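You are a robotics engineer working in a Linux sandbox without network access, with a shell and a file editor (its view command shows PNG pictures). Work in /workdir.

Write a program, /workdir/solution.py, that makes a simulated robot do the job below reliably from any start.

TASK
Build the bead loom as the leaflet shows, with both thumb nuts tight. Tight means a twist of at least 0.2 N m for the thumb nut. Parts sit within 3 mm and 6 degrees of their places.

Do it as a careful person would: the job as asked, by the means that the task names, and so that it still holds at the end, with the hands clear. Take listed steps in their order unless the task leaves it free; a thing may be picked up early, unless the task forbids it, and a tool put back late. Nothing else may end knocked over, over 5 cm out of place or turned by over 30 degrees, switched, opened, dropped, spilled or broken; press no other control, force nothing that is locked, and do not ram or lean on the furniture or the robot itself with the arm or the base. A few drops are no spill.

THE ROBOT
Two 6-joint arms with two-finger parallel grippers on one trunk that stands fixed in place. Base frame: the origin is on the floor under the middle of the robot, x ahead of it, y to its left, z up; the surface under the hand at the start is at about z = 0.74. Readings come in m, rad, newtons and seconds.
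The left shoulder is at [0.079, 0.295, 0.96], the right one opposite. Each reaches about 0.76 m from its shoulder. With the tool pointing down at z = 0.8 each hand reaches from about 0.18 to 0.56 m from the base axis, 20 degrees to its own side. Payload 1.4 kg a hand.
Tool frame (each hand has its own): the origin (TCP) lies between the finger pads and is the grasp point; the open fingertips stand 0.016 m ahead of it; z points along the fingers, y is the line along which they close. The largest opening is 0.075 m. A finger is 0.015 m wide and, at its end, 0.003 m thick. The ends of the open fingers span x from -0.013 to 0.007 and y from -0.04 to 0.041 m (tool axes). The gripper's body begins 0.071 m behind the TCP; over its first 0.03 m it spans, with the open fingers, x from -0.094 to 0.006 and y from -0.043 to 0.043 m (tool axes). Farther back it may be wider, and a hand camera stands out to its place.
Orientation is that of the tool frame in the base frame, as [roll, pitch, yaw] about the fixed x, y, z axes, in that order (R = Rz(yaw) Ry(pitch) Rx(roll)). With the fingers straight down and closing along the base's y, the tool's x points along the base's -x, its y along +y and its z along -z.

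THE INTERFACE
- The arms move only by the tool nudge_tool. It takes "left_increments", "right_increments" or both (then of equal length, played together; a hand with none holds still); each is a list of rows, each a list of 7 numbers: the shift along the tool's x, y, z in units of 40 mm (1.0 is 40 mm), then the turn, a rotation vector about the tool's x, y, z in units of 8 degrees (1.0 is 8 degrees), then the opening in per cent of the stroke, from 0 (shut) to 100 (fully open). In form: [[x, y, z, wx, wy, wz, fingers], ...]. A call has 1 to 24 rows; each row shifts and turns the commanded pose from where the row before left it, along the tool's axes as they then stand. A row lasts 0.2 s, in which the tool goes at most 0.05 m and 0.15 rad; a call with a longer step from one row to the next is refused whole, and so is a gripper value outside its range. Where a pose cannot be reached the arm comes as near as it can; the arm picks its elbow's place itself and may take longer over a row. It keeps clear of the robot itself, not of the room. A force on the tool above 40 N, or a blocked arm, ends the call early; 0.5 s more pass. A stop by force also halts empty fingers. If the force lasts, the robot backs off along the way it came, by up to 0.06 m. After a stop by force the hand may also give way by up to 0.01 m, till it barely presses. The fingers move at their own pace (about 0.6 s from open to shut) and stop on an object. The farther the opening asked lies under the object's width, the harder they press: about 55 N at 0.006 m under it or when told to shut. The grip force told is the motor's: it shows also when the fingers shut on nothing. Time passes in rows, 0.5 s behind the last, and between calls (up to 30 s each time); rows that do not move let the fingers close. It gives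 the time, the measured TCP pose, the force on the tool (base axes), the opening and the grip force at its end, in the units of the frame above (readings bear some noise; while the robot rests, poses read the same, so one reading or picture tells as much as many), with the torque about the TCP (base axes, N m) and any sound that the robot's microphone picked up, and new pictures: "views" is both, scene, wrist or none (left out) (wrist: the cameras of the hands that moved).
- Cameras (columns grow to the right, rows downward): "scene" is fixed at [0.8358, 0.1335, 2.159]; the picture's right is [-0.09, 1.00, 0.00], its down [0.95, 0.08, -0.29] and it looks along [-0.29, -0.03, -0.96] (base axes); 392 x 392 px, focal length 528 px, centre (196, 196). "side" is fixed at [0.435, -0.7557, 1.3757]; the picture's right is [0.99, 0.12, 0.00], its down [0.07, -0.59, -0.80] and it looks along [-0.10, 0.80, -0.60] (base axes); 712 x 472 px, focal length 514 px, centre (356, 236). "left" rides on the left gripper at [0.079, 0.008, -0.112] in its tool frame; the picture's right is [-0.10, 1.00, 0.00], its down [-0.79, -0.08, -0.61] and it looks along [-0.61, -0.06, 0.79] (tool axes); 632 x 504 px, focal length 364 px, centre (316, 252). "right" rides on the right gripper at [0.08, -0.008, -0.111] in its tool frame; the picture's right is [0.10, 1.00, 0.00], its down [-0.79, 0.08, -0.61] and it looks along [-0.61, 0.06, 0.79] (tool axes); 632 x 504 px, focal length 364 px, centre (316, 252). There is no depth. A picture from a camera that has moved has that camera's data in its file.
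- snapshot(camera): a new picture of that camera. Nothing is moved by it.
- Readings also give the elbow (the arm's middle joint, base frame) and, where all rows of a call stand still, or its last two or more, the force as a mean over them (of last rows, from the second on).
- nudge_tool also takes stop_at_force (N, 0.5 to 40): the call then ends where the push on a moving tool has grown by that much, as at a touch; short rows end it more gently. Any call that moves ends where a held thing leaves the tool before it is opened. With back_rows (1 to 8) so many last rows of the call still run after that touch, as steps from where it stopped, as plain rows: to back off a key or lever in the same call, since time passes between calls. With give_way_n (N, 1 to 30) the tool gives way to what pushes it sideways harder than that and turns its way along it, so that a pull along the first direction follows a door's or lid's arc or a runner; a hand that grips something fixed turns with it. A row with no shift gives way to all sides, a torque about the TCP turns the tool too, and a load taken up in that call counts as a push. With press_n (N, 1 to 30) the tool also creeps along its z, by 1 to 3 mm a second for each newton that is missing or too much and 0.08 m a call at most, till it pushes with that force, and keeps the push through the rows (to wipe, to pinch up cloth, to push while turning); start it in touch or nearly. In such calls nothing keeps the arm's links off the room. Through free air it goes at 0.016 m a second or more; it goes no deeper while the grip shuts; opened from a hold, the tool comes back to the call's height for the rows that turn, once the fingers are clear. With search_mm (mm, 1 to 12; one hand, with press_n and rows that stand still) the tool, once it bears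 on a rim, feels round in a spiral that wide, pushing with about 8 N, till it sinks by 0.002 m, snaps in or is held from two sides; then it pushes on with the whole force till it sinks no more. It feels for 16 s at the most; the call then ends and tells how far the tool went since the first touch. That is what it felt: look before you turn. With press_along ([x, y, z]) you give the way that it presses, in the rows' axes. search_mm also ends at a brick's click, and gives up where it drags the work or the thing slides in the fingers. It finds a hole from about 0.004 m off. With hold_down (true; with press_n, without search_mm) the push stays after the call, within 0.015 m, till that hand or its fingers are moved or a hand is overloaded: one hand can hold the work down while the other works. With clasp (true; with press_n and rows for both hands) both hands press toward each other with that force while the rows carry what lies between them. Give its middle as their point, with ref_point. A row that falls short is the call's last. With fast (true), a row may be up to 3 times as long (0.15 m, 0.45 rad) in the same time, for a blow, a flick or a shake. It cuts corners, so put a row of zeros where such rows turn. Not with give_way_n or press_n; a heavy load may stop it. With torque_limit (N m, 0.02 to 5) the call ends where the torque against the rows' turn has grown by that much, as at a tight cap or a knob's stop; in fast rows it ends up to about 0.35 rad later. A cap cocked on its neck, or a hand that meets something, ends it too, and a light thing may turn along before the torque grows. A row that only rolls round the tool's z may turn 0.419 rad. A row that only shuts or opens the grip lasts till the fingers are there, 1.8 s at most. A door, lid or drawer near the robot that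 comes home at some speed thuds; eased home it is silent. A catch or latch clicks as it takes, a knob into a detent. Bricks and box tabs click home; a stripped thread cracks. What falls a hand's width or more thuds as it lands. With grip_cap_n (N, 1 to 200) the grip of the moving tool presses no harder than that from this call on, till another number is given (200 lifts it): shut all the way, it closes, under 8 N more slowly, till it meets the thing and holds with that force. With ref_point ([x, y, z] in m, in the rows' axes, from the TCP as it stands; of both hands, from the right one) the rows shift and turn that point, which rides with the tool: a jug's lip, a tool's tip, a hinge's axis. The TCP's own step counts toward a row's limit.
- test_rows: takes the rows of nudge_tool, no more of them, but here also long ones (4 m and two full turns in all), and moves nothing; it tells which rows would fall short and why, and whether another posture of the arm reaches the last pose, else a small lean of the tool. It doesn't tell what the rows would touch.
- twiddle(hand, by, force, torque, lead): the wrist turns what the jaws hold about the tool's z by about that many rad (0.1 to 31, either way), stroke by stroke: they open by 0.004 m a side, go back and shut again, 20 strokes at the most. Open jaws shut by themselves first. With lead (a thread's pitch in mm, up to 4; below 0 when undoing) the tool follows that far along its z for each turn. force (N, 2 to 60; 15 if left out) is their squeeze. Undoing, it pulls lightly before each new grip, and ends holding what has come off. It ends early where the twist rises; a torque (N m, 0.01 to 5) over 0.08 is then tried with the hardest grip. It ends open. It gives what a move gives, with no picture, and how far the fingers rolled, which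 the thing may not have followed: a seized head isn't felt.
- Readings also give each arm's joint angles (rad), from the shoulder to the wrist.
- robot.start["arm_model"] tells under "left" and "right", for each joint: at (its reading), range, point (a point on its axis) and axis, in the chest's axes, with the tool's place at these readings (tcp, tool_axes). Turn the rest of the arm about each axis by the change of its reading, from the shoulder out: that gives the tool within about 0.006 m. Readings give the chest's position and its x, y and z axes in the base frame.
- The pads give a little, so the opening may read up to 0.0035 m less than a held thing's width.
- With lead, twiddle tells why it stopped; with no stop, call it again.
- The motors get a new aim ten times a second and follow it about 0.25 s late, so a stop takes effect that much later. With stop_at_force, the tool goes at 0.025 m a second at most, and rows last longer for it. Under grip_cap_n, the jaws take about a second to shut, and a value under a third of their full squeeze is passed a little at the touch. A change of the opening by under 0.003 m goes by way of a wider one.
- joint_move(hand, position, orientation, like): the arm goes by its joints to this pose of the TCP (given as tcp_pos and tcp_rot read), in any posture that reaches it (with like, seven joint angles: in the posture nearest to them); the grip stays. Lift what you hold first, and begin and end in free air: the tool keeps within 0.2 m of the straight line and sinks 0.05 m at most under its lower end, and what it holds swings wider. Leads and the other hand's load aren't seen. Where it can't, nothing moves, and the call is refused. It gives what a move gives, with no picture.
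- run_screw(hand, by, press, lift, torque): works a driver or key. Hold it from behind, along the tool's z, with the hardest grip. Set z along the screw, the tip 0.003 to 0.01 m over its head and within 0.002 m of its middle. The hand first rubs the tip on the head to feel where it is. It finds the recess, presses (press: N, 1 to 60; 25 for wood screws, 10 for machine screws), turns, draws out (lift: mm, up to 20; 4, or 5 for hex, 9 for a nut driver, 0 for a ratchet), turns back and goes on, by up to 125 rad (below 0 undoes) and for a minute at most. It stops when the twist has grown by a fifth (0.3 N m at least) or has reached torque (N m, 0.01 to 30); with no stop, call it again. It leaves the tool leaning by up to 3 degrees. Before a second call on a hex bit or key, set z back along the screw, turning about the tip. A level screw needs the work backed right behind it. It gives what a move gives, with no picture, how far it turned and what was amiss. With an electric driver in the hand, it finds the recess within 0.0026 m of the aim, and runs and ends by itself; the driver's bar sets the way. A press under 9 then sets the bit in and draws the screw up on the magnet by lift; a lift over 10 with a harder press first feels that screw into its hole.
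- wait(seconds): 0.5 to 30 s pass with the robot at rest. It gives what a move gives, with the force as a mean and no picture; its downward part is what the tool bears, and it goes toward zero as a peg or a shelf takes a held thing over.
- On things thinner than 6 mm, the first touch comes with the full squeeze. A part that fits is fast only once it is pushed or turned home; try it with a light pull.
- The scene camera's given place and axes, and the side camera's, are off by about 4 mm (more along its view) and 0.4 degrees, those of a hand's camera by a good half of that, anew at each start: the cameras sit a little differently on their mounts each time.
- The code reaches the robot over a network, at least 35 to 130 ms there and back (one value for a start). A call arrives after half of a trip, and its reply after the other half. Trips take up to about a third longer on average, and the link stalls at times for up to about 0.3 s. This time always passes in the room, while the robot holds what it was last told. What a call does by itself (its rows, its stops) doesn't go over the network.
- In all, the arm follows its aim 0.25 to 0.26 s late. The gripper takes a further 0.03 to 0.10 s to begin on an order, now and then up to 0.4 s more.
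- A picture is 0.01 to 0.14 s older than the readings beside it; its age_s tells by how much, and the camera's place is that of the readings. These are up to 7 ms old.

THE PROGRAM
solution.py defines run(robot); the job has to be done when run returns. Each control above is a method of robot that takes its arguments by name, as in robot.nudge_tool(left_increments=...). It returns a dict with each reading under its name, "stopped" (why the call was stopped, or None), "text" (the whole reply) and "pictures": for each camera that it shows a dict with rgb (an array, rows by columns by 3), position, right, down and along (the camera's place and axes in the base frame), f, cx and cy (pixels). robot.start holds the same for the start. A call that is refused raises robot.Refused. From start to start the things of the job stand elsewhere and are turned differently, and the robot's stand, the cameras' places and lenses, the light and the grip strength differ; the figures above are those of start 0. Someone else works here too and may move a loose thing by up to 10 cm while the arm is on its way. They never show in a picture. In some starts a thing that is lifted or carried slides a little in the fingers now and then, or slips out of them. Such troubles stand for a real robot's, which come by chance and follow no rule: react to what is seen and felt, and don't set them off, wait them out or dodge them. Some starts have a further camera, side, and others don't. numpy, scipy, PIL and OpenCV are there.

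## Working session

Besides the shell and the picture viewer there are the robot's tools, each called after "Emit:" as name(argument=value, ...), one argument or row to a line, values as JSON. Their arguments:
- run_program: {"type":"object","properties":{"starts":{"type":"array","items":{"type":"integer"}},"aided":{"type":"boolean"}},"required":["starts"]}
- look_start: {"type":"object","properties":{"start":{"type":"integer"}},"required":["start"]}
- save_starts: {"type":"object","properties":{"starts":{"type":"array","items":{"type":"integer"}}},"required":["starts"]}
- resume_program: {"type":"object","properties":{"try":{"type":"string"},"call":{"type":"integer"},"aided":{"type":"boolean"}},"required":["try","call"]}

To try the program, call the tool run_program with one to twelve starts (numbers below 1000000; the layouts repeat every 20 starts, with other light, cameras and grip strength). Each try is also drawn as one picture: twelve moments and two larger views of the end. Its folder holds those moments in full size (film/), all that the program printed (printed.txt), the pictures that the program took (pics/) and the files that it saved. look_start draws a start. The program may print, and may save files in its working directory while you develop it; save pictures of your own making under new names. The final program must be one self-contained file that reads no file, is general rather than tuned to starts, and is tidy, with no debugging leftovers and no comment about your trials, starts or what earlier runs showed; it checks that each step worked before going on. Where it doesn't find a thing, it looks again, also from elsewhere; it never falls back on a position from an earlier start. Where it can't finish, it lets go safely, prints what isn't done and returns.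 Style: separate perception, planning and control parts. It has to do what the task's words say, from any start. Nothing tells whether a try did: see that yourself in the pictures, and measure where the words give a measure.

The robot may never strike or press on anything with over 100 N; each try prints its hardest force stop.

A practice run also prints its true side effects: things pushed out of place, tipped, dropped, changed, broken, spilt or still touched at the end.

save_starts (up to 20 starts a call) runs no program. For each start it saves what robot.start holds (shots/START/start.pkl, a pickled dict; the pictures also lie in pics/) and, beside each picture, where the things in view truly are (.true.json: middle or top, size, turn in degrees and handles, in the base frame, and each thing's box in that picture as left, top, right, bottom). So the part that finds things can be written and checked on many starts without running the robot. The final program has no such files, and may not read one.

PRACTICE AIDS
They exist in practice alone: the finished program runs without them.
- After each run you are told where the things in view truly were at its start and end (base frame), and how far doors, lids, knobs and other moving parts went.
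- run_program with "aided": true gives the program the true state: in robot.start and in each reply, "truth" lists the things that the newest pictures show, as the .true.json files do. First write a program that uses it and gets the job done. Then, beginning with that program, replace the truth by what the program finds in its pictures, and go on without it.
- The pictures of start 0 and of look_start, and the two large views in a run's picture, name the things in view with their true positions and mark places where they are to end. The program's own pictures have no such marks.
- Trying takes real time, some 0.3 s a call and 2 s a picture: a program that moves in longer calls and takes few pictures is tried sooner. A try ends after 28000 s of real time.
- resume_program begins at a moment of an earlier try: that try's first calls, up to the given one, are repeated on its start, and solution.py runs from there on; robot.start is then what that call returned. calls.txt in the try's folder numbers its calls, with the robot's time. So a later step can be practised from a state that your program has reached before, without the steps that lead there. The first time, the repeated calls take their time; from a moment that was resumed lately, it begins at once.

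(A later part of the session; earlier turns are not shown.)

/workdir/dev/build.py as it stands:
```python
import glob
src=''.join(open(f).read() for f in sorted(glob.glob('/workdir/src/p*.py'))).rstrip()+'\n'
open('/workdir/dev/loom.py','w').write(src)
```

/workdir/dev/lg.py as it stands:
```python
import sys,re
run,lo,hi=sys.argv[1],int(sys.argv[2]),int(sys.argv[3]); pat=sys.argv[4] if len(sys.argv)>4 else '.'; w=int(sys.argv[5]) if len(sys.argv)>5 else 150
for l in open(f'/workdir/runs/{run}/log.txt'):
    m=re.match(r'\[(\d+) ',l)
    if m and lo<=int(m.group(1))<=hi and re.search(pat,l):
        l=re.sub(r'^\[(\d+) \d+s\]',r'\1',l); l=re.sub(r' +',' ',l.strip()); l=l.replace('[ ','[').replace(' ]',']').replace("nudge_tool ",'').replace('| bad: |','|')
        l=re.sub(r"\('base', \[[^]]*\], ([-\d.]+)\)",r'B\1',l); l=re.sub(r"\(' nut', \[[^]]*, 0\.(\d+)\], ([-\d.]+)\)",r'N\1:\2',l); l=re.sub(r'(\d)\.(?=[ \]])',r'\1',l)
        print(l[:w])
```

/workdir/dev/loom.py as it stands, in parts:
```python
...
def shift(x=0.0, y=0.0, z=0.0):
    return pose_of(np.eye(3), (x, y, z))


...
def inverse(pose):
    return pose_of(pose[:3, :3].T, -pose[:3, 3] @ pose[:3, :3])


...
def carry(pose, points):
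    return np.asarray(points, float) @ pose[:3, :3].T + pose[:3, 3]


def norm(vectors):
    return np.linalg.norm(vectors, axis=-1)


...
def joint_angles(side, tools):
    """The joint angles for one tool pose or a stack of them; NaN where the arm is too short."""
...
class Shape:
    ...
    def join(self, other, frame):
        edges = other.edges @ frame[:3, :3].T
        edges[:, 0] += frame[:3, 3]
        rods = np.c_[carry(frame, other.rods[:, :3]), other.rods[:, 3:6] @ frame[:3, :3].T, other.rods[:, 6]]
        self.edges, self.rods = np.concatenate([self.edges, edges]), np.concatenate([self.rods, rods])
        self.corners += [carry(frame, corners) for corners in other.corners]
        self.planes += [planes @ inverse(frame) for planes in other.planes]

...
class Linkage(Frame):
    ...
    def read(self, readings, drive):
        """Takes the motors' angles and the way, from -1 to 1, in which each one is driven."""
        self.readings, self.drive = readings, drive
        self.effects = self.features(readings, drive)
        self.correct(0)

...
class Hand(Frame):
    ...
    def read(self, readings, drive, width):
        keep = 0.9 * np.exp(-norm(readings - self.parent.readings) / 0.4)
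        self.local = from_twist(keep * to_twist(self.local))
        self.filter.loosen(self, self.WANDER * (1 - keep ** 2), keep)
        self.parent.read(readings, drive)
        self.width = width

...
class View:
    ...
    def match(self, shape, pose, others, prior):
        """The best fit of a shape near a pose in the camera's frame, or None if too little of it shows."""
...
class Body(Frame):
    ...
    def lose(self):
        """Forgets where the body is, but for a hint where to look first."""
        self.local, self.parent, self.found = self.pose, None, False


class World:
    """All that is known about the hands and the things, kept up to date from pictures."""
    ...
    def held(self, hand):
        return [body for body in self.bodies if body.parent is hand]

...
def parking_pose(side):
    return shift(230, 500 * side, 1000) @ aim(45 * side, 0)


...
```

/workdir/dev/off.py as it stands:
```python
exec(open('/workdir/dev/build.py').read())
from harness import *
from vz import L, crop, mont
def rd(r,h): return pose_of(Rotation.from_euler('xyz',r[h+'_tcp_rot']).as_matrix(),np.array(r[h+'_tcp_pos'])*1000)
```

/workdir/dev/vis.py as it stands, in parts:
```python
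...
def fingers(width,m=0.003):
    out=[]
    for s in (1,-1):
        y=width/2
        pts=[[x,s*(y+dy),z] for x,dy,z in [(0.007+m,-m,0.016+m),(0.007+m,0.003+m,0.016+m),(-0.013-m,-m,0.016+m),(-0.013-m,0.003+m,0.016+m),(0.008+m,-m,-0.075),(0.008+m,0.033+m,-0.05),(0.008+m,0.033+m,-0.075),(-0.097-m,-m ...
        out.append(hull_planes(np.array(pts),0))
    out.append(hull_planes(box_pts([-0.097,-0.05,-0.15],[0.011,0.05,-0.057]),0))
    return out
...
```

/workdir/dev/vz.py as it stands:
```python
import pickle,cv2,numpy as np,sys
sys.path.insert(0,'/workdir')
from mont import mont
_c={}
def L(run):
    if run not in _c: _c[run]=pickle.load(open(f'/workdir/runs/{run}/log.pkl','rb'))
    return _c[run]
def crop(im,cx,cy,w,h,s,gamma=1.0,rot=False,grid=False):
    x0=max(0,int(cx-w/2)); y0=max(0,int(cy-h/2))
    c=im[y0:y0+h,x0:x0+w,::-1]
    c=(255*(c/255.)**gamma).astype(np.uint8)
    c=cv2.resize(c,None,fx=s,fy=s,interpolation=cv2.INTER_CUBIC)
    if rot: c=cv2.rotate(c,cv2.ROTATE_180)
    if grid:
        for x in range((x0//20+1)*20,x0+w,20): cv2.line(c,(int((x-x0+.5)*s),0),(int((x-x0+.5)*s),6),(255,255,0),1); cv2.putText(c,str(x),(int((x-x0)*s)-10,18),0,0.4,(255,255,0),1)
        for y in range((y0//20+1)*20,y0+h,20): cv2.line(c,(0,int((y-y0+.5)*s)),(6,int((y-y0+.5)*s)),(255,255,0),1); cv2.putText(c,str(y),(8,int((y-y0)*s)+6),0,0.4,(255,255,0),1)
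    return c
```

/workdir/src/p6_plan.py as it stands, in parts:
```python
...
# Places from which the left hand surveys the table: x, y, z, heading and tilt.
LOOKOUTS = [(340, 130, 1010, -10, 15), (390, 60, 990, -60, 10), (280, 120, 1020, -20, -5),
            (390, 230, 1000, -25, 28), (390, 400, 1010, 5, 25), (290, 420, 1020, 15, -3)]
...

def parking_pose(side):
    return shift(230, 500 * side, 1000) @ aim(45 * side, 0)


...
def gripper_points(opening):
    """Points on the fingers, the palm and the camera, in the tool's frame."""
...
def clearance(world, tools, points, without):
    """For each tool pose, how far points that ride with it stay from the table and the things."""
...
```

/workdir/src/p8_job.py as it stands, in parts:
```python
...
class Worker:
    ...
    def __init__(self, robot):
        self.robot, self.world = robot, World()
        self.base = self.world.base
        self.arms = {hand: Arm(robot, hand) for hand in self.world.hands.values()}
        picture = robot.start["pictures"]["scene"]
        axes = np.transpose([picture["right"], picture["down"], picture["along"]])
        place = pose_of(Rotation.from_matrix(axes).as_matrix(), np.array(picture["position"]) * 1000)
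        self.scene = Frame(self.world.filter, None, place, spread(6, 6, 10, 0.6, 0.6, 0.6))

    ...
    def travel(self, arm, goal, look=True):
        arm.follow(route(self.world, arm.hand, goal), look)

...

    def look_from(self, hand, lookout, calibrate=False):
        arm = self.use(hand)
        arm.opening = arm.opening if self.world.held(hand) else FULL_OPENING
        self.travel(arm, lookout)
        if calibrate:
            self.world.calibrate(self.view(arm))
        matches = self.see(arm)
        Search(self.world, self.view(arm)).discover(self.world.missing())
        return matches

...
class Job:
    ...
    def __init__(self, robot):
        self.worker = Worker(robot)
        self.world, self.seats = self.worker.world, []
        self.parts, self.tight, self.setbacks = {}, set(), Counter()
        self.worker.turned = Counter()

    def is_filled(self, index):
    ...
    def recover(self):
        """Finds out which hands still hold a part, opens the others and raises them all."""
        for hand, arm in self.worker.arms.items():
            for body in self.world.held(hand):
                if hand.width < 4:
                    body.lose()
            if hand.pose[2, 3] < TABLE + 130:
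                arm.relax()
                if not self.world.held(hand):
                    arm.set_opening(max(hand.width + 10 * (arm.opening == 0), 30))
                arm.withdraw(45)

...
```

Emit:
run_program(
  starts=[20,24,27,32,34,36],
  aided=true,
)

```text
start 20: the program ran to its end; ended at 24 s after 8 calls; force stops 0; side effects: none; picture: runs/017_start20/film.png
truly, at the start (base frame, m): loom base middle [0.484, 0.113, 0.766], turned -87.0 degrees; loom cheek middle [0.34, 0.316, 0.785], turned -28.0 degrees; loom cheek middle [0.318, 0.274, 0.785], turned -28.0 degrees; warp roller middle [0.477, 0.393, 0.76], turned -68.0 degrees; spring reed middle [0.496, 0.348, 0.76], turned -67.0 degrees; clamp bar middle [0.398, 0.493, 0.745], turned -55.0 degrees; teal thread spool middle [0.328, -0.241, 0.758], turned -130.0 degrees; loom cheek middle [0.388, -0.114, 0.785], turned -26.0 degrees; loom cheek middle [0.367, -0.157, 0.785], turned -26.0 degrees; warp roller middle [0.54, -0.146, 0.76], turned -113.0 degrees; spring reed middle [0.521, -0.191, 0.76], turned -113.0 degrees; clamp bar middle [0.444, -0.33, 0.745], turned 99.0 degrees; red thread spool middle [0.515, 0.507, 0.758], turned 176.0 degrees; thumb nut middle [0.593, 0.283, 0.747], turned -158.0 degrees; thumb nut middle [0.351, 0.13, 0.747], turned -156.0 degrees; cheek stand middle [0.337, 0.291, 0.748], turned -28.0 degrees
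truly, at the end (base frame, m): loom base middle [0.484, 0.113, 0.766], turned -87.0 degrees; loom cheek middle [0.34, 0.316, 0.785], turned -28.0 degrees; loom cheek middle [0.318, 0.274, 0.785], turned -28.0 degrees; warp roller middle [0.477, 0.393, 0.76], turned -68.0 degrees; spring reed middle [0.496, 0.348, 0.76], turned -67.0 degrees; clamp bar middle [0.398, 0.493, 0.745], turned -55.0 degrees; teal thread spool middle [0.328, -0.241, 0.758], turned -130.0 degrees; loom cheek middle [0.388, -0.114, 0.785], turned -26.0 degrees; loom cheek middle [0.367, -0.157, 0.785], turned -26.0 degrees; warp roller middle [0.54, -0.146, 0.76], turned -113.0 degrees; spring reed middle [0.521, -0.191, 0.76], turned -113.0 degrees; clamp bar middle [0.444, -0.33, 0.745], turned 99.0 degrees; red thread spool middle [0.515, 0.507, 0.758], turned 176.0 degrees; thumb nut middle [0.593, 0.283, 0.747], turned -158.0 degrees; thumb nut middle [0.351, 0.13, 0.747], turned -156.0 degrees; cheek stand middle [0.337, 0.291, 0.748], turned -28.0 degrees
Giving up: the left arm fell short.
Not done: all

start 24: the program ran to its end; ended at 26 s after 8 calls; force stops 0; side effects: none; picture: runs/017_start24/film.png
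truly, at the start (base frame, m): loom base middle [0.471, 0.048, 0.766], turned -85.0 degrees; loom cheek middle [0.326, 0.337, 0.785], turned -3.0 degrees; loom cheek middle [0.324, 0.289, 0.785], turned -3.0 degrees; warp roller middle [0.541, 0.323, 0.76], turned -86.0 degrees; spring reed middle [0.544, 0.275, 0.76], turned -86.0 degrees; clamp bar middle [0.528, 0.401, 0.745], turned 75.0 degrees; teal thread spool middle [0.416, -0.388, 0.758], turned -78.0 degrees; loom cheek middle [0.388, -0.171, 0.785], turned -3.0 degrees; loom cheek middle [0.385, -0.219, 0.785], turned -3.0 degrees; warp roller middle [0.595, -0.204, 0.76], turned -92.0 degrees; spring reed middle [0.593, -0.253, 0.76], turned -92.0 degrees; clamp bar middle [0.46, -0.295, 0.745], turned 99.0 degrees; red thread spool middle [0.306, 0.152, 0.758], turned 0.0 degrees; thumb nut middle [0.583, 0.0, 0.747], turned 54.0 degrees; thumb nut middle [0.346, -0.298, 0.747], turned -3.0 degrees; cheek stand middle [0.395, -0.196, 0.748], turned -3.0 degrees
truly, at the end (base frame, m): loom base middle [0.471, 0.048, 0.766], turned -85.0 degrees; loom cheek middle [0.326, 0.337, 0.785], turned -3.0 degrees; loom cheek middle [0.324, 0.289, 0.785], turned -3.0 degrees; warp roller middle [0.541, 0.323, 0.76], turned -86.0 degrees; spring reed middle [0.544, 0.275, 0.76], turned -86.0 degrees; clamp bar middle [0.528, 0.401, 0.745], turned 75.0 degrees; teal thread spool middle [0.416, -0.388, 0.758], turned -78.0 degrees; loom cheek middle [0.388, -0.171, 0.785], turned -3.0 degrees; loom cheek middle [0.385, -0.219, 0.785], turned -3.0 degrees; warp roller middle [0.595, -0.204, 0.76], turned -92.0 degrees; spring reed middle [0.593, -0.253, 0.76], turned -92.0 degrees; clamp bar middle [0.46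, -0.295, 0.745], turned 99.0 degrees; red thread spool middle [0.306, 0.152, 0.758], turned 0.0 degrees; thumb nut middle [0.583, 0.0, 0.747], turned 54.0 degrees; thumb nut middle [0.346, -0.298, 0.747], turned -3.0 degrees; cheek stand middle [0.334, 0.313, 0.748], turned -3.0 degrees
Giving up: the left arm fell short.
Not done: all

start 27: the program ran to its end; ended at 24 s after 8 calls; force stops 0; side effects: none; picture: runs/017_start27/film.png
truly, at the start (base frame, m): loom base middle [0.499, -0.001, 0.766], turned -90.0 degrees; loom cheek middle [0.389, 0.276, 0.785], turned -22.0 degrees; loom cheek middle [0.371, 0.231, 0.785], turned -22.0 degrees; warp roller middle [0.55, 0.306, 0.76], turned -75.0 degrees; spring reed middle [0.563, 0.26, 0.76], turned -75.0 degrees; clamp bar middle [0.338, 0.395, 0.745], turned -135.0 degrees; teal thread spool middle [0.347, -0.479, 0.758], turned -157.0 degrees; loom cheek middle [0.404, -0.245, 0.785], turned -16.0 degrees; loom cheek middle [0.391, -0.291, 0.785], turned -16.0 degrees; warp roller middle [0.557, -0.284, 0.76], turned -77.0 degrees; spring reed middle [0.568, -0.332, 0.76], turned -77.0 degrees; clamp bar middle [0.336, -0.384, 0.745], turned -93.0 degrees; red thread spool middle [0.655, 0.386, 0.758], turned 113.0 degrees; thumb nut middle [0.294, 0.132, 0.747], turned 55.0 degrees; thumb nut middle [0.371, 0.044, 0.747], turned 125.0 degrees; cheek stand middle [0.388, 0.25, 0.748], turned -22.0 degrees
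truly, at the end (base frame, m): loom base middle [0.499, -0.001, 0.766], turned -90.0 degrees; loom cheek middle [0.389, 0.276, 0.785], turned -22.0 degrees; loom cheek middle [0.371, 0.231, 0.785], turned -22.0 degrees; warp roller middle [0.55, 0.306, 0.76], turned -75.0 degrees; spring reed middle [0.563, 0.26, 0.76], turned -75.0 degrees; clamp bar middle [0.338, 0.395, 0.745], turned -135.0 degrees; teal thread spool middle [0.347, -0.479, 0.758], turned -157.0 degrees; loom cheek middle [0.404, -0.245, 0.785], turned -16.0 degrees; loom cheek middle [0.391, -0.291, 0.785], turned -16.0 degrees; warp roller middle [0.557, -0.284, 0.76], turned -77.0 degrees; spring reed middle [0.568, -0.332, 0.76], turned -77.0 degrees; clamp bar middle [0.336, -0.384, 0.745], turned -93.0 degrees; red thread spool middle [0.655, 0.386, 0.758], turned 113.0 degrees; thumb nut middle [0.294, 0.132, 0.747], turned 55.0 degrees; thumb nut middle [0.371, 0.044, 0.747], turned 125.0 degrees; cheek stand middle [0.388, 0.25, 0.748], turned -22.0 degrees
Giving up: the left arm fell short.
Not done: all

start 32: the program ran to its end; ended at 23 s after 8 calls; force stops 0; side effects: none; picture: runs/017_start32/film.png
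truly, at the start (base frame, m): loom base middle [0.474, 0.084, 0.766], turned -88.0 degrees; loom cheek middle [0.304, 0.389, 0.785], turned -24.0 degrees; loom cheek middle [0.285, 0.345, 0.785], turned -24.0 degrees; warp roller middle [0.533, 0.358, 0.76], turned -95.0 degrees; spring reed middle [0.528, 0.31, 0.76], turned -95.0 degrees; clamp bar middle [0.431, 0.486, 0.745], turned 52.0 degrees; teal thread spool middle [0.278, -0.4, 0.758], turned -35.0 degrees; loom cheek middle [0.323, -0.179, 0.785], turned 8.0 degrees; loom cheek middle [0.329, -0.226, 0.785], turned 8.0 degrees; warp roller middle [0.46, -0.152, 0.76], turned -87.0 degrees; spring reed middle [0.462, -0.2, 0.76], turned -87.0 degrees; clamp bar middle [0.598, -0.244, 0.745], turned -18.0 degrees; red thread spool middle [0.288, 0.076, 0.758], turned 83.0 degrees; thumb nut middle [0.259, 0.27, 0.747], turned 147.0 degrees; thumb nut middle [0.459, -0.285, 0.747], turned -84.0 degrees; cheek stand middle [0.303, 0.364, 0.748], turned -24.0 degrees
truly, at the end (base frame, m): loom base middle [0.474, 0.084, 0.766], turned -88.0 degrees; loom cheek middle [0.304, 0.389, 0.785], turned -24.0 degrees; loom cheek middle [0.285, 0.345, 0.785], turned -24.0 degrees; warp roller middle [0.533, 0.358, 0.76], turned -95.0 degrees; spring reed middle [0.528, 0.31, 0.76], turned -95.0 degrees; clamp bar middle [0.431, 0.486, 0.745], turned 52.0 degrees; teal thread spool middle [0.278, -0.4, 0.758], turned -35.0 degrees; loom cheek middle [0.323, -0.179, 0.785], turned 8.0 degrees; loom cheek middle [0.329, -0.226, 0.785], turned 8.0 degrees; warp roller middle [0.46, -0.152, 0.76], turned -87.0 degrees; spring reed middle [0.462, -0.2, 0.76], turned -87.0 degrees; clamp bar middle [0.598, -0.244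, 0.745], turned -18.0 degrees; red thread spool middle [0.288, 0.076, 0.758], turned 83.0 degrees; thumb nut middle [0.259, 0.27, 0.747], turned 147.0 degrees; thumb nut middle [0.459, -0.285, 0.747], turned -84.0 degrees; cheek stand middle [0.303, 0.364, 0.748], turned -24.0 degrees
Giving up: the left arm fell short.
Not done: all

start 34: the program ran to its end; ended at 25 s after 8 calls; force stops 0; side effects: none; picture: runs/017_start34/film.png
truly, at the start (base frame, m): loom base middle [0.511, -0.032, 0.766], turned -92.0 degrees; loom cheek middle [0.377, 0.276, 0.785], turned 12.0 degrees; loom cheek middle [0.387, 0.229, 0.785], turned 12.0 degrees; warp roller middle [0.558, 0.25, 0.76], turned -84.0 degrees; spring reed middle [0.564, 0.202, 0.76], turned -84.0 degrees; clamp bar middle [0.342, 0.428, 0.745], turned 118.0 degrees; teal thread spool middle [0.37, -0.448, 0.758], turned 136.0 degrees; loom cheek middle [0.352, -0.251, 0.785], turned -23.0 degrees; loom cheek middle [0.334, -0.295, 0.785], turned -23.0 degrees; warp roller middle [0.489, -0.295, 0.76], turned -80.0 degrees; spring reed middle [0.498, -0.343, 0.76], turned -80.0 degrees; clamp bar middle [0.315, -0.115, 0.745], turned 176.0 degrees; red thread spool middle [0.46, 0.351, 0.758], turned -14.0 degrees; thumb nut middle [0.269, 0.155, 0.747], turned 80.0 degrees; thumb nut middle [0.288, 0.095, 0.747], turned -90.0 degrees; cheek stand middle [0.351, -0.276, 0.748], turned -23.0 degrees
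truly, at the end (base frame, m): loom base middle [0.511, -0.032, 0.766], turned -92.0 degrees; loom cheek middle [0.377, 0.276, 0.785], turned 12.0 degrees; loom cheek middle [0.387, 0.229, 0.785], turned 12.0 degrees; warp roller middle [0.558, 0.25, 0.76], turned -84.0 degrees; spring reed middle [0.564, 0.202, 0.76], turned -84.0 degrees; clamp bar middle [0.342, 0.428, 0.745], turned 118.0 degrees; teal thread spool middle [0.37, -0.448, 0.758], turned 136.0 degrees; loom cheek middle [0.352, -0.251, 0.785], turned -23.0 degrees; loom cheek middle [0.334, -0.295, 0.785], turned -23.0 degrees; warp roller middle [0.489, -0.295, 0.76], turned -80.0 degrees; spring reed middle [0.498, -0.343, 0.76], turned -80.0 degrees; clamp bar middle [0.315, -0.115, 0.745], turned 176.0 degrees; red thread spool middle [0.46, 0.351, 0.758], turned -14.0 degrees; thumb nut middle [0.269, 0.155, 0.747], turned 80.0 degrees; thumb nut middle [0.288, 0.095, 0.747], turned -90.0 degrees; cheek stand middle [0.351, -0.276, 0.748], turned -23.0 degrees
Giving up: the left arm fell short.
Not done: all

start 36: the program ran to its end; ended at 23 s after 8 calls; force stops 0; side effects: none; picture: runs/017_start36/film.png
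truly, at the start (base frame, m): loom base middle [0.512, 0.065, 0.766], turned -85.0 degrees; loom cheek middle [0.354, 0.323, 0.785], turned -22.0 degrees; loom cheek middle [0.336, 0.279, 0.785], turned -22.0 degrees; warp roller middle [0.483, 0.385, 0.76], turned -88.0 degrees; spring reed middle [0.484, 0.337, 0.76], turned -88.0 degrees; clamp bar middle [0.412, 0.544, 0.745], turned 77.0 degrees; teal thread spool middle [0.356, 0.067, 0.758], turned 130.0 degrees; loom cheek middle [0.333, -0.171, 0.785], turned -1.0 degrees; loom cheek middle [0.332, -0.219, 0.785], turned -1.0 degrees; warp roller middle [0.529, -0.182, 0.76], turned -65.0 degrees; spring reed middle [0.549, -0.226, 0.76], turned -65.0 degrees; clamp bar middle [0.362, -0.388, 0.745], turned 149.0 degrees; red thread spool middle [0.673, 0.361, 0.758], turned 115.0 degrees; thumb nut middle [0.345, 0.187, 0.747], turned -146.0 degrees; thumb nut middle [0.434, -0.257, 0.747], turned 101.0 degrees; cheek stand middle [0.353, 0.298, 0.748], turned -22.0 degrees
truly, at the end (base frame, m): loom base middle [0.512, 0.065, 0.766], turned -85.0 degrees; loom cheek middle [0.354, 0.323, 0.785], turned -22.0 degrees; loom cheek middle [0.336, 0.279, 0.785], turned -22.0 degrees; warp roller middle [0.483, 0.385, 0.76], turned -88.0 degrees; spring reed middle [0.484, 0.337, 0.76], turned -88.0 degrees; clamp bar middle [0.412, 0.544, 0.745], turned 77.0 degrees; teal thread spool middle [0.356, 0.067, 0.758], turned 130.0 degrees; loom cheek middle [0.333, -0.171, 0.785], turned -1.0 degrees; loom cheek middle [0.332, -0.219, 0.785], turned -1.0 degrees; warp roller middle [0.529, -0.182, 0.76], turned -65.0 degrees; spring reed middle [0.549, -0.226, 0.76], turned -65.0 degrees; clamp bar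 middle [0.362, -0.388, 0.745], turned 149.0 degrees; red thread spool middle [0.673, 0.361, 0.758], turned 115.0 degrees; thumb nut middle [0.345, 0.187, 0.747], turned -146.0 degrees; thumb nut middle [0.434, -0.257, 0.747], turned 101.0 degrees; cheek stand middle [0.353, 0.298, 0.748], turned -22.0 degrees
Giving up: the left arm fell short.
Not done: all
```

```bash
cd /workdir; cut -c1-220 runs/017_start20/log.txt; cat runs/017_start20/calls.txt | cut -c1-120; cd dev; python - <<'E'
from off import *
for P in (LOOKOUTS,MORE_LOOKOUTS):
  for x,y,z,h,t in P:
    q=joint_angles(1,shift(x,y,z)@aim(h,t)); print((x,y,z,h,t),q/DEG,round(np.minimum(q-JOINT_LOW,JOINT_HIGH-q).min()/DEG,1))
q=joint_angles(1,parking_pose(1)); print(q/DEG)
E
```

```text
[3 2s] found base [486.8 111.5 740. ] 92.89
[3 2s] found leaflet [685.1  76.1 740. ] 15.38
[4 8s]    see l  | bad:  | hand [-11.9  -6.9  -8.7]
[4 8s] found rest [ 538.2 -169.4  740. ] -22.58
[4 8s] found rest [494.1 371.2 740. ] 22.59
[4 8s] found stand [ 392.9 -141.8  740. ] -25.70
[4 8s] found nut [600.8 283.2 740. ] 0.00
[5 15s]    see l  | bad:  | hand [-0.7  2.2  1.9]
[6 19s] !! nudge_tool | left hand out of reach, approached as far as the arm can: row 5 (row 5: joint 4 at its end (1 is at the shoulder); short by 0.008 m and 0.052 rad)
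[8 24s] cpu 7.35
1 1.1 s joint_move
2 2.5 s joint_move
3 2.5 s snapshot
4 7.5 s nudge_tool
5 15.3 s nudge_tool
6 18.8 s nudge_tool
7 19.6 s joint_move
8 24.3 s nudge_tool
(340, 130, 1010, -10, 15) [31.3  8.5 87.8 69.7 95.4 20.6] 18.3
(390, 60, 990, -60, 10) [ 36.8  32.7  59.1  79.   86.1 -22.9] 8.9
(280, 120, 1020, -20, -5) [36.  17.1 76.8 90.9 88.6 16. ] -3.0
(390, 230, 1000, -25, 28) [ 10.3  -1.4 103.1  51.2  83.2 -13.1] 36.8
(390, 400, 1010, 5, 25) [-18.    2.9  95.6  57.   84.5 -11.8] 30.9
(290, 420, 1020, 15, -3) [-25.4   9.9  85.3  87.8  90.5 -10.4] 0.2
(300, 480, 990, 50, 10) [-37.5   6.4  94.6  69.2  92.2  12.3] 18.7
(430, 430, 970, 25, 25) [-18.9  12.9  93.4  48.9  92.6   5.5] 39.1
(450, 300, 970, 0, 30) [ -0.    8.  100.6  41.4  90.    0. ] 46.6
(330, 300, 970, -30, 0) [  4.1   8.   98.3  73.7  90.  -25.9] 14.2
(440, 130, 970, -25, 30) [24.  13.7 93.8 42.5 89.5 -0.9] 45.4
(400, 100, 960, -45, 20) [ 29.9  18.3  87.6  54.7  84.9 -14.2] 33.2
(300, 60, 970, -45, -5) [45.  30.1 69.7 85.2 90.   0. ] 2.8
[-49.    7.6  92.   80.5  90.   -4. ]
```

```bash
cd /workdir; python - <<'E'
p='src/p6_plan.py'; s=open(p).read()
a=s.index('LOOKOUTS = [(340'); b=s.index('def parking_pose')
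s=s[:a]+'''LOOKOUTS = [(340, 130, 1010, -10, 15), (250, 110, 990, -25, 6), (380, 70, 980, -55, 15),
            (420, 200, 990, -20, 28), (420, 430, 995, 12, 25), (275, 440, 1000, 20, 6)]
MORE_LOOKOUTS = [(270, 500, 990, 55, 8), (440, 470, 960, 35, 25), (450, 300, 970, 0, 30), (300, 300, 970, -20, 4),
                 (440, 130, 960, -25, 30), (400, 100, 950, -45, 15), (260, 60, 950, -45, 4)]


'''+s[b:]
s=s.replace("shift(230, 500 * side, 1000) @ aim(45 * side, 0)","shift(230, 500 * side, 1000) @ aim(45 * side, 6)")
open(p,'w').write(s)
p='src/p8_job.py'; s=open(p).read()
s=s.replace('''        self.travel(arm, lookout)
        if calibrate:''','''        try:
            self.travel(arm, lookout)
        except Trouble:
            self.check_grip(arm)
        if calibrate:''')
s=s.replace('''    def look_from(self''','''    def check_grip(self, arm):
        """Gives up a part that has left the fingers."""
        for body in self.world.held(arm.hand):
            if arm.hand.width < 4:
                body.lose()

    def look_from(self''')
s=s.replace('''            for body in self.world.held(hand):
                if hand.width < 4:
                    body.lose()
''','''            self.worker.check_grip(arm)
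''')
s=s.replace('''        self.worker.turned = Counter()
''','').replace('''        self.base = self.world.base
''','''        self.base, self.turned = self.world.base, Counter()
''')
open(p,'w').write(s)
E
cd dev; python - <<'E'
from off import *
w=World(); h=w.hands['left']
xs,ys=np.mgrid[210:740:25,0:660:25]; pts=np.c_[xs.ravel(),ys.ravel(),np.full(xs.size,750)]
for P in (LOOKOUTS,MORE_LOOKOUTS):
  cover=np.zeros(len(pts),int)
  for x,y,z,hd,t in P:
    T=shift(x,y,z)@aim(hd,t); q=joint_angles(1,T); print((x,y,z,hd,t),round(np.minimum(q-JOINT_LOW,JOINT_HIGH-q).min()/DEG,1),clearance(w,T[None],gripper_points(75),[]),end='; ')
    C=T@h.camera.local
    for m in (1,-1):
        p=carry(inverse(C),pts*[1,m,1]); px=p[:,:2]/p[:,2:]*364+[316,252]
        cover+=(px[:,0]>25)&(px[:,0]<607)&(px[:,1]>20)&((px[:,1]<205)|(px[:,1]<300)&(abs(px[:,0]-316)<75))&(norm(p)<560)
  print(); print('\n'.join('%d '%x+''.join(map(str,r)).replace('0','.') for x,r in zip(xs[:,0],cover.reshape(xs.shape))))
E
```

```text
(340, 130, 1010, -10, 15) 18.3 [30.]; (250, 110, 990, -25, 6) 15.1 [29.9]; (380, 70, 980, -55, 15) 21.1 [30.]; (420, 200, 990, -20, 28) 39.5 [30.]; (420, 430, 995, 12, 25) 33.7 [30.]; (275, 440, 1000, 20, 6) 13.1 [30.]; 
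210 22332222221..............11
235 23333322221..........111111
260 2333333211.......1111111111
285 433333222....11111111111111
310 433442222221111111111111111
335 664333222222111111111111111
360 665443332222221111111111111
385 666544434222221111111111111
410 877544434433221111111111...
435 888764455433332211111111...
460 888875555444332211111111...
485 888876555443211112222222211
510 888776553343322212222222211
535 888555434443322222222222211
560 886555434433322222222222221
585 675455444333333222222222111
610 666444434333333322222111111
635 664433532223332221111111111
660 434333322222222221111111111
685 432222222222222221111111111
710 .2222111222222222211111111.
735 .12221111122222222111111...
(270, 500, 990, 55, 8) 16.9 [30.]; (440, 470, 960, 35, 25) 39.4 [30.]; (450, 300, 970, 0, 30) 46.6 [30.]; (300, 300, 970, -20, 4) 18.0 [28.4]; (440, 130, 960, -25, 30) 47.7 [30.]; (400, 100, 950, -45, 15) 28.4 [30.]; (260, 60, 950, -45, 4) 20.8 [30.]; 
210 22222211..............11111
235 2233211111...........111111
260 244432111111........1111111
285 65443322211111.....11111111
310 45444422211111111.111111111
335 443444421111111112211111111
360 444334432111111112222111111
385 444433232111111122222111111
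410 435553222111111222222111122
435 445554332111112222222112222
460 444544332211112222222221222
485 4445554322221..222233211122
510 444566663221...112333111112
535 444556755332111132232211111
560 445555666522112233332211111
585 455555555621122233322221111
610 445555555222122223222222111
635 444555553222222222222222111
660 444555533222222222222222211
685 433454332222222222222222221
710 233343332222222222222222211
735 223322332222322222222121111
```

```bash
cd /workdir; python - <<'E'
p='src/p6_plan.py'; s=open(p).read()
s=s.replace("(420, 430, 995, 12, 25), (275, 440, 1000, 20, 6)]","(420, 430, 995, 12, 25), (275, 440, 1000, 20, 6), (285, 390, 990, -55, 5)]")
open(p,'w').write(s)
E
cd dev; python - <<'E'
from off import *
w=World(); h=w.hands['left']
xs,ys=np.mgrid[210:340:25,0:660:25]; pts=np.c_[xs.ravel(),ys.ravel(),np.full(xs.size,750)]
cover=np.zeros(len(pts),int)
for x,y,z,hd,t in LOOKOUTS:
    T=shift(x,y,z)@aim(hd,t); q=joint_angles(1,T); C=T@h.camera.local
    for m in (1,-1):
        p=carry(inverse(C),pts*[1,m,1]); px=p[:,:2]/p[:,2:]*364+[316,252]
        cover+=(px[:,0]>25)&(px[:,0]<607)&(px[:,1]>20)&((px[:,1]<205)|(px[:,1]<300)&(abs(px[:,0]-316)<75))&(norm(p)<560)
print(q/DEG,clearance(w,T[None],gripper_points(75),[])); print('\n'.join('%d '%x+''.join(map(str,r)).replace('0','.') for x,r in zip(xs[:,0],cover.reshape(xs.shape))))
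E
```

```text
[-15.3  -5.1 106.5  76.9  85.3 -70.2] [30.]
210 2233222333211111.........11
235 2333332233211111.....111111
260 233333322211111111111111111
285 433333222111122221111111111
310 433442233332222222111111111
335 664344333333222222111111111
```

Emit:
run_program(
  starts=[20,27,34,36],
  aided=true,
)

```text
start 20: the program ran to its end; ended at 1418 s after 530 calls; force stops 0; side effects: none; picture: runs/018_start20/film.png
truly, at the start (base frame, m): loom base middle [0.484, 0.113, 0.766], turned -87.0 degrees; loom cheek middle [0.34, 0.316, 0.785], turned -28.0 degrees; loom cheek middle [0.318, 0.274, 0.785], turned -28.0 degrees; warp roller middle [0.477, 0.393, 0.76], turned -68.0 degrees; spring reed middle [0.496, 0.348, 0.76], turned -67.0 degrees; clamp bar middle [0.398, 0.493, 0.745], turned -55.0 degrees; teal thread spool middle [0.328, -0.241, 0.758], turned -130.0 degrees; loom cheek middle [0.388, -0.114, 0.785], turned -26.0 degrees; loom cheek middle [0.367, -0.157, 0.785], turned -26.0 degrees; warp roller middle [0.54, -0.146, 0.76], turned -113.0 degrees; spring reed middle [0.521, -0.191, 0.76], turned -113.0 degrees; clamp bar middle [0.444, -0.33, 0.745], turned 99.0 degrees; red thread spool middle [0.515, 0.507, 0.758], turned 176.0 degrees; thumb nut middle [0.593, 0.283, 0.747], turned -158.0 degrees; thumb nut middle [0.351, 0.13, 0.747], turned -156.0 degrees; cheek stand middle [0.337, 0.291, 0.748], turned -28.0 degrees
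truly, at the end (base frame, m): loom base middle [0.444, 0.068, 0.766], turned -41.0 degrees; loom cheek middle [0.503, -0.042, 0.787], turned -41.0 degrees; loom cheek middle [0.327, 0.11, 0.787], turned 139.0 degrees; warp roller middle [0.333, 0.163, 0.792], turned -41.0 degrees; spring reed middle [0.486, 0.346, 0.763], turned -69.0 degrees; clamp bar middle [0.382, 0.122, 0.775], turned -39.0 degrees; teal thread spool middle [0.328, -0.241, 0.758], turned -130.0 degrees; loom cheek middle [0.385, 0.178, 0.787], turned 139.0 degrees; loom cheek middle [0.562, 0.026, 0.787], turned -41.0 degrees; warp roller middle [0.555, -0.027, 0.792], turned -41.0 degrees; spring reed middle [0.52, -0.191, 0.76], turned -113.0 degrees; clamp bar middle [0.506, 0.015, 0.775], turned 143.0 degrees; red thread spool middle [0.515, 0.507, 0.758], turned 176.0 degrees; thumb nut middle [0.382, 0.121, 0.787], turned -161.0 degrees; thumb nut middle [0.506, 0.014, 0.787], turned -159.0 degrees; cheek stand middle [0.327, 0.288, 0.748], turned -40.0 degrees
Trying again: the base is not where it was.
Trying again: stopped in row 8 (left hand): the held thing left the tool; the commanded pose is now the measured one.
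Trying again: the reed is nowhere to be seen.
Trying again: the reed is nowhere to be seen.
Trying again: the reed is nowhere to be seen.
Trying again: the reed is nowhere to be seen.
Trying again: the reed is nowhere to be seen.
Trying again: the reed is nowhere to be seen.
Not done: reed, reed, teal spool, red spool

start 27: the program ran to its end; ended at 1616 s after 555 calls; force stops 0; side effects: loom reed0 is still touched; picture: runs/018_start27/film.png
truly, at the start (base frame, m): loom base middle [0.499, -0.001, 0.766], turned -90.0 degrees; loom cheek middle [0.389, 0.276, 0.785], turned -22.0 degrees; loom cheek middle [0.371, 0.231, 0.785], turned -22.0 degrees; warp roller middle [0.55, 0.306, 0.76], turned -75.0 degrees; spring reed middle [0.563, 0.26, 0.76], turned -75.0 degrees; clamp bar middle [0.338, 0.395, 0.745], turned -135.0 degrees; teal thread spool middle [0.347, -0.479, 0.758], turned -157.0 degrees; loom cheek middle [0.404, -0.245, 0.785], turned -16.0 degrees; loom cheek middle [0.391, -0.291, 0.785], turned -16.0 degrees; warp roller middle [0.557, -0.284, 0.76], turned -77.0 degrees; spring reed middle [0.568, -0.332, 0.76], turned -77.0 degrees; clamp bar middle [0.336, -0.384, 0.745], turned -93.0 degrees; red thread spool middle [0.655, 0.386, 0.758], turned 113.0 degrees; thumb nut middle [0.294, 0.132, 0.747], turned 55.0 degrees; thumb nut middle [0.371, 0.044, 0.747], turned 125.0 degrees; cheek stand middle [0.388, 0.25, 0.748], turned -22.0 degrees
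truly, at the end (base frame, m): loom base middle [0.493, -0.001, 0.766], turned -91.0 degrees; loom cheek middle [0.451, 0.116, 0.787], turned 88.0 degrees; loom cheek middle [0.541, 0.114, 0.787], turned 89.0 degrees; warp roller middle [0.496, 0.145, 0.792], turned -91.0 degrees; spring reed middle [0.236, 0.491, 0.98], turned -59.0 degrees; clamp bar middle [0.496, 0.081, 0.775], turned -91.0 degrees; teal thread spool middle [0.347, -0.479, 0.758], turned -157.0 degrees; loom cheek middle [0.536, -0.118, 0.787], turned -91.0 degrees; loom cheek middle [0.446, -0.116, 0.787], turned -92.0 degrees; warp roller middle [0.489, -0.147, 0.792], turned -91.0 degrees; spring reed middle [0.568, -0.332, 0.76], turned -77.0 degrees; clamp bar middle [0.491, -0.083, 0.775], turned -89.0 degrees; red thread spool middle [0.655, 0.386, 0.758], turned 113.0 degrees; thumb nut middle [0.492, -0.083, 0.787], turned -42.0 degrees; thumb nut middle [0.495, 0.081, 0.787], turned 73.0 degrees; cheek stand middle [0.387, 0.251, 0.748], turned -22.0 degrees
Trying again: the reed does not go into its place.
Trying again: the reed does not go into its place.
Trying again: the reed does not go into its place.
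Trying again: the reed does not go into its place.
Trying again: the reed does not go into its place.
Trying again: the reed does not go into its place.
Trying again: the reed does not go into its place.
Not done: reed, reed, teal spool, red spool

start 34: the program ran to its end; ended at 1689 s after 567 calls; force stops 1, the hardest at 40 N; side effects: loom reed0 is still touched; picture: runs/018_start34/film.png
truly, at the start (base frame, m): loom base middle [0.511, -0.032, 0.766], turned -92.0 degrees; loom cheek middle [0.377, 0.276, 0.785], turned 12.0 degrees; loom cheek middle [0.387, 0.229, 0.785], turned 12.0 degrees; warp roller middle [0.558, 0.25, 0.76], turned -84.0 degrees; spring reed middle [0.564, 0.202, 0.76], turned -84.0 degrees; clamp bar middle [0.342, 0.428, 0.745], turned 118.0 degrees; teal thread spool middle [0.37, -0.448, 0.758], turned 136.0 degrees; loom cheek middle [0.352, -0.251, 0.785], turned -23.0 degrees; loom cheek middle [0.334, -0.295, 0.785], turned -23.0 degrees; warp roller middle [0.489, -0.295, 0.76], turned -80.0 degrees; spring reed middle [0.498, -0.343, 0.76], turned -80.0 degrees; clamp bar middle [0.315, -0.115, 0.745], turned 176.0 degrees; red thread spool middle [0.46, 0.351, 0.758], turned -14.0 degrees; thumb nut middle [0.269, 0.155, 0.747], turned 80.0 degrees; thumb nut middle [0.288, 0.095, 0.747], turned -90.0 degrees; cheek stand middle [0.351, -0.276, 0.748], turned -23.0 degrees
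truly, at the end (base frame, m): loom base middle [0.511, -0.032, 0.766], turned -92.0 degrees; loom cheek middle [0.558, 0.083, 0.787], turned 88.0 degrees; loom cheek middle [0.469, 0.086, 0.787], turned 89.0 degrees; warp roller middle [0.514, 0.114, 0.792], turned -91.0 degrees; spring reed middle [0.222, 0.5, 0.99], turned -54.0 degrees; clamp bar middle [0.513, 0.05, 0.775], turned 87.0 degrees; teal thread spool middle [0.37, -0.448, 0.758], turned 136.0 degrees; loom cheek middle [0.553, -0.148, 0.787], turned -92.0 degrees; loom cheek middle [0.463, -0.146, 0.787], turned -92.0 degrees; warp roller middle [0.506, -0.177, 0.792], turned -92.0 degrees; spring reed middle [0.498, -0.343, 0.76], turned -80.0 degrees; clamp bar middle [0.508, -0.114, 0.775], turned 90.0 degrees; red thread spool middle [0.46, 0.351, 0.758], turned -14.0 degrees; thumb nut middle [0.508, -0.114, 0.787], turned 0.0 degrees; thumb nut middle [0.513, 0.05, 0.787], turned -99.0 degrees; cheek stand middle [0.351, -0.276, 0.748], turned -23.0 degrees
Trying again: the reed does not go into its place.
Trying again: the reed does not go into its place.
Trying again: the reed does not go into its place.
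Trying again: the reed does not go into its place.
Trying again: the reed does not go into its place.
Trying again: stopped in row 24 (left hand): the force on the tool passed its limit at 40 N (the readings are from after the stop); the commanded pose is now the measured one.
Trying again: the reed does not go into its place.
Not done: reed, reed, teal spool, red spool

start 36: the program ran to its end; ended at 1703 s after 571 calls; force stops 0; side effects: loom reed1 is still touched; picture: runs/018_start36/film.png
truly, at the start (base frame, m): loom base middle [0.512, 0.065, 0.766], turned -85.0 degrees; loom cheek middle [0.354, 0.323, 0.785], turned -22.0 degrees; loom cheek middle [0.336, 0.279, 0.785], turned -22.0 degrees; warp roller middle [0.483, 0.385, 0.76], turned -88.0 degrees; spring reed middle [0.484, 0.337, 0.76], turned -88.0 degrees; clamp bar middle [0.412, 0.544, 0.745], turned 77.0 degrees; teal thread spool middle [0.356, 0.067, 0.758], turned 130.0 degrees; loom cheek middle [0.333, -0.171, 0.785], turned -1.0 degrees; loom cheek middle [0.332, -0.219, 0.785], turned -1.0 degrees; warp roller middle [0.529, -0.182, 0.76], turned -65.0 degrees; spring reed middle [0.549, -0.226, 0.76], turned -65.0 degrees; clamp bar middle [0.362, -0.388, 0.745], turned 149.0 degrees; red thread spool middle [0.673, 0.361, 0.758], turned 115.0 degrees; thumb nut middle [0.345, 0.187, 0.747], turned -146.0 degrees; thumb nut middle [0.434, -0.257, 0.747], turned 101.0 degrees; cheek stand middle [0.353, 0.298, 0.748], turned -22.0 degrees
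truly, at the end (base frame, m): loom base middle [0.509, 0.065, 0.766], turned -85.0 degrees; loom cheek middle [0.474, -0.055, 0.787], turned -85.0 degrees; loom cheek middle [0.454, 0.176, 0.787], turned 95.0 degrees; warp roller middle [0.496, 0.21, 0.792], turned -85.0 degrees; spring reed middle [0.501, 0.175, 0.819], turned -85.0 degrees; clamp bar middle [0.502, 0.146, 0.775], turned 98.0 degrees; teal thread spool middle [0.356, 0.067, 0.758], turned 130.0 degrees; loom cheek middle [0.544, 0.184, 0.787], turned 95.0 degrees; loom cheek middle [0.564, -0.047, 0.787], turned -84.0 degrees; warp roller middle [0.522, -0.08, 0.792], turned -85.0 degrees; spring reed middle [0.521, -0.045, 0.819], turned -85.0 degrees; clamp bar middle [0.517, -0.017, 0.775], turned 97.0 degrees; red thread spool middle [0.673, 0.361, 0.758], turned 115.0 degrees; thumb nut middle [0.502, 0.146, 0.787], turned -174.0 degrees; thumb nut middle [0.516, -0.017, 0.787], turned 71.0 degrees; roller rest middle [0.539, -0.203, 0.751], turned -65.0 degrees
Trying again: the reed does not go into its place.
Trying again: the reed does not go into its place.
Trying again: the reed does not go into its place.
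Trying again: the reed does not go into its place.
Trying again: the reed does not go into its place.
Trying again: the reed does not go into its place.
(**{self.name + "_increments": rows[start:start + 24]}, views=views, **options)
  File "/workdir/dev/harness.py", line 33, in call
    if s.clock>s.limit or os.path.exists('/workdir/STOP'): raise Watchdog()
                                                           ^^^^^^^^^^^^^^^^
harness.Watchdog
```

```bash
cd /workdir; cat > dev/sm.py <<'E'
import sys,re,glob
# one line per step: calls, seconds, aims, wiggles, troubles
for run in sorted(sum((glob.glob(f'/workdir/runs/{a}*') for a in sys.argv[1:]),[])):
    out=[];aims=wig=0;t0=0;tr=[];plan='';tw=''
    for l in open(run+'/log.txt'):
        m=re.match(r'\[(\d+) (\d+)s\] +(\S+) ?(.*)',l)
        if not m: continue
        n,t,k,rest=int(m[1]),int(m[2]),m[3],m[4]
        if k=='aim': aims+=1
        elif k=='wiggle': wig+=1
        elif k=='plan': plan=rest.split()[0][:3]+rest.split()[-4][0].upper()
        elif k=='step': tw=' T'+rest.split()[1].split('.')[0]+'/'+rest.split()[2][:3]
        elif k in('TROUBLE','LOST'): tr.append(f'<{n}:{"LOST " if k=="LOST" else ""}{rest.replace("the ","").replace("stopped in row","row")[:42].strip()}>')
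        elif k=='done': out.append(f'{plan}@{n} {t-t0}s a{aims}'+(f' w{wig}' if wig else '')+tw+''.join(tr)); aims=wig=0;t0=t;tr=[];tw=''
    print(run.split('/')[-1],' | '.join(out),'||',plan,''.join(tr[:4]),f'end {n} {t}s')
E
python dev/sm.py 018; n=$(grep -m1 'plan reed' runs/018_start27/log.txt | sed 's/^\[\([0-9]*\).*/\1/'); python dev/lg.py 018_start27 $n $((n+22)) . 110
```

```text
018_start20 cheL@37 104s a4 w1 | cheL@56 45s a5 w1 | cheR@73 41s a3 w1 | cheL@90 42s a3 w1 | barL@107 34s a4 | barR@127 46s a5 w1 | nutL@199 202s a6 T61/-0. | nutL@302 258s a7 T62/0.0<222:LOST base [489.1 113.6 741.1]><222:base is not where it was> | rolL@319 36s a5 | rolR@338 48s a6 w1 || reeL <349:row 8 (left hand): held thing left tool; c><349:LOST reed [497.9 343.6 873. ]><379:reed is nowhere to be seen><409:reed is nowhere to be seen> end 530 1418s
018_start27 cheL@36 115s a4 w1 | cheL@51 34s a2 | cheR@67 37s a3 | cheR@83 35s a2 w1 | barL@112 88s a5 w7 | barR@129 37s a3 | nutL@203 203s a5 T59/-0. | nutR@268 191s a4 T59/0.0 | rolL@292 52s a10 | rolR@309 35s a3 || reeL <352:reed does not go into its place><381:reed does not go into its place><409:reed does not go into its place><437:reed does not go into its place> end 555 1616s
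018_start34 cheL@35 104s a3 | cheL@50 36s a2 w1 | cheR@68 40s a4 | cheR@83 36s a3 w1 | barL@101 44s a4 w1 | barR@122 53s a3 w2 | nutL@202 225s a8 w1 T57/-0. | nutR@279 214s a5 T56/0.0 | rolL@297 39s a4 | rolR@315 38s a4 || reeL <356:reed does not go into its place><392:reed does not go into its place><420:reed does not go into its place><454:reed does not go into its place> end 567 1689s
018_start36 cheL@33 96s a2 | cheL@49 38s a3 | cheR@68 45s a5 | cheL@86 46s a4 w1 | barL@103 41s a3 w1 | barR@122 48s a3 w1 | nutL@195 200s a5 w1 T54/-0. | nutR@274 235s a5 w1 T57/0.0 | rolL@292 40s a4 | rolR@309 39s a4 | reeL@482 551s a49 w57<350:reed does not go into its place><384:reed does not go into its place><423:reed does not go into its place><465:reed does not go into its place> || reeR <515:reed does not go into its place><549:reed does not go into its place> end 571 1702s
309 see r base 0.93/125 rolle 0.77/109 | hand [0.1 0.6 -0.1]
309 done 9
309 plan reed left 0.13 8 11.50
311 see l rest 0.64/184 reed 0.88/109 | hand [-0.7 -0.4 -0.4]
312 see l rest 0.63/162 reed 0.88/115 | bad: base 0.44/38 | hand [-0.5 -0.2 -0.4]
312 aim [-4.3 1.1 -5.5] 0.98
313 see l rest 0.64/158 reed 0.88/116 | bad: base 0.26/40 | hand [0.1 -0.7 -0.1]
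313 aim [-7.7 2.1 -5] 1.32
314 see l rest 0.64/161 reed 0.88/116 | bad: base 0.54/39 | hand [0 0.6 0.2]
314 aim [-5.6 0.8 -4] 0.92
315 see l rest 0.62/163 reed 0.89/116 | bad: base 0.35/37 | hand [-0.1 0 -0.1]
315 aim [-3.4 0.8 -2.6] 0.48
316 see l rest 0.62/165 reed 0.88/116 | bad: base 0.55/37 | hand [-0.2 -0 -0.2]
316 aim [-2.6 -0.2 -1.8] 0.34
317 see l rest 0.60/156 reed 0.87/115 | bad: base 0.38/39 | hand [0 -1.1 -0.2]
317 at grasp [0.8 -0.2 -0.1] [0.8 -0.2 -0.1]
320 see l reed 0.87/71 | bad: base 0.47/41 | hand [0.3 0 0]
320 in hand [-1.1 0.2 -0.1 0 -0.5 -0.4] 10.90
321 see l base 0.89/142 reed 0.76/70 | hand [0.1 -0.6 0.1]
322 see l base 0.87/139 reed 0.78/70 | hand [-0.6 0.9 0.1]
322 aim [7.1 -3.3 2.9] 0.89
323 see l base 0.89/141 reed 0.79/70 | hand [0.2 -0.1 -0]
323 aim [6.6 -3.4 3.9] 1.21
324 see l base 0.91/138 reed 0.80/70 | hand [-0.2 -0.3 -0.1]
324 aim [3 -1 1.8] 0.21
325 see l base 0.91/138 reed 0.78/70 | hand [-0.2 0.2 -0.1]
325 aim [3.7 -0.4 -0.3] 0.25
326 see l base 0.89/138 reed 0.78/71 | hand [-0.2 0.2 0]
326 aim [2.5 -2.3 1.6] 0.51
327 see l base 0.90/137 reed 0.75/70 | hand [0.5 -0.7 -0]
327 at [0.9 0.2 16.5 0.4 -0.5 0.2]
327 wiggle
328 see l base 0.90/134 reed 0.76/71 | hand [-0.7 0.7 -0.4]
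328 at [0.8 0.2 16.7 0.4 0 0.1]
328 wiggle
329 see l base 0.91/146 reed 0.74/71 | hand [0.1 0.3 0.2]
329 at [0.3 0.2 16.3 0.3 -0.2 0.1]
329 wiggle
330 see l base 0.89/136 reed 0.74/70 | hand [-0.1 -0.7 -0.2]
330 at [-0.9 0.5 16.6 0 0.7 -0.1]
```

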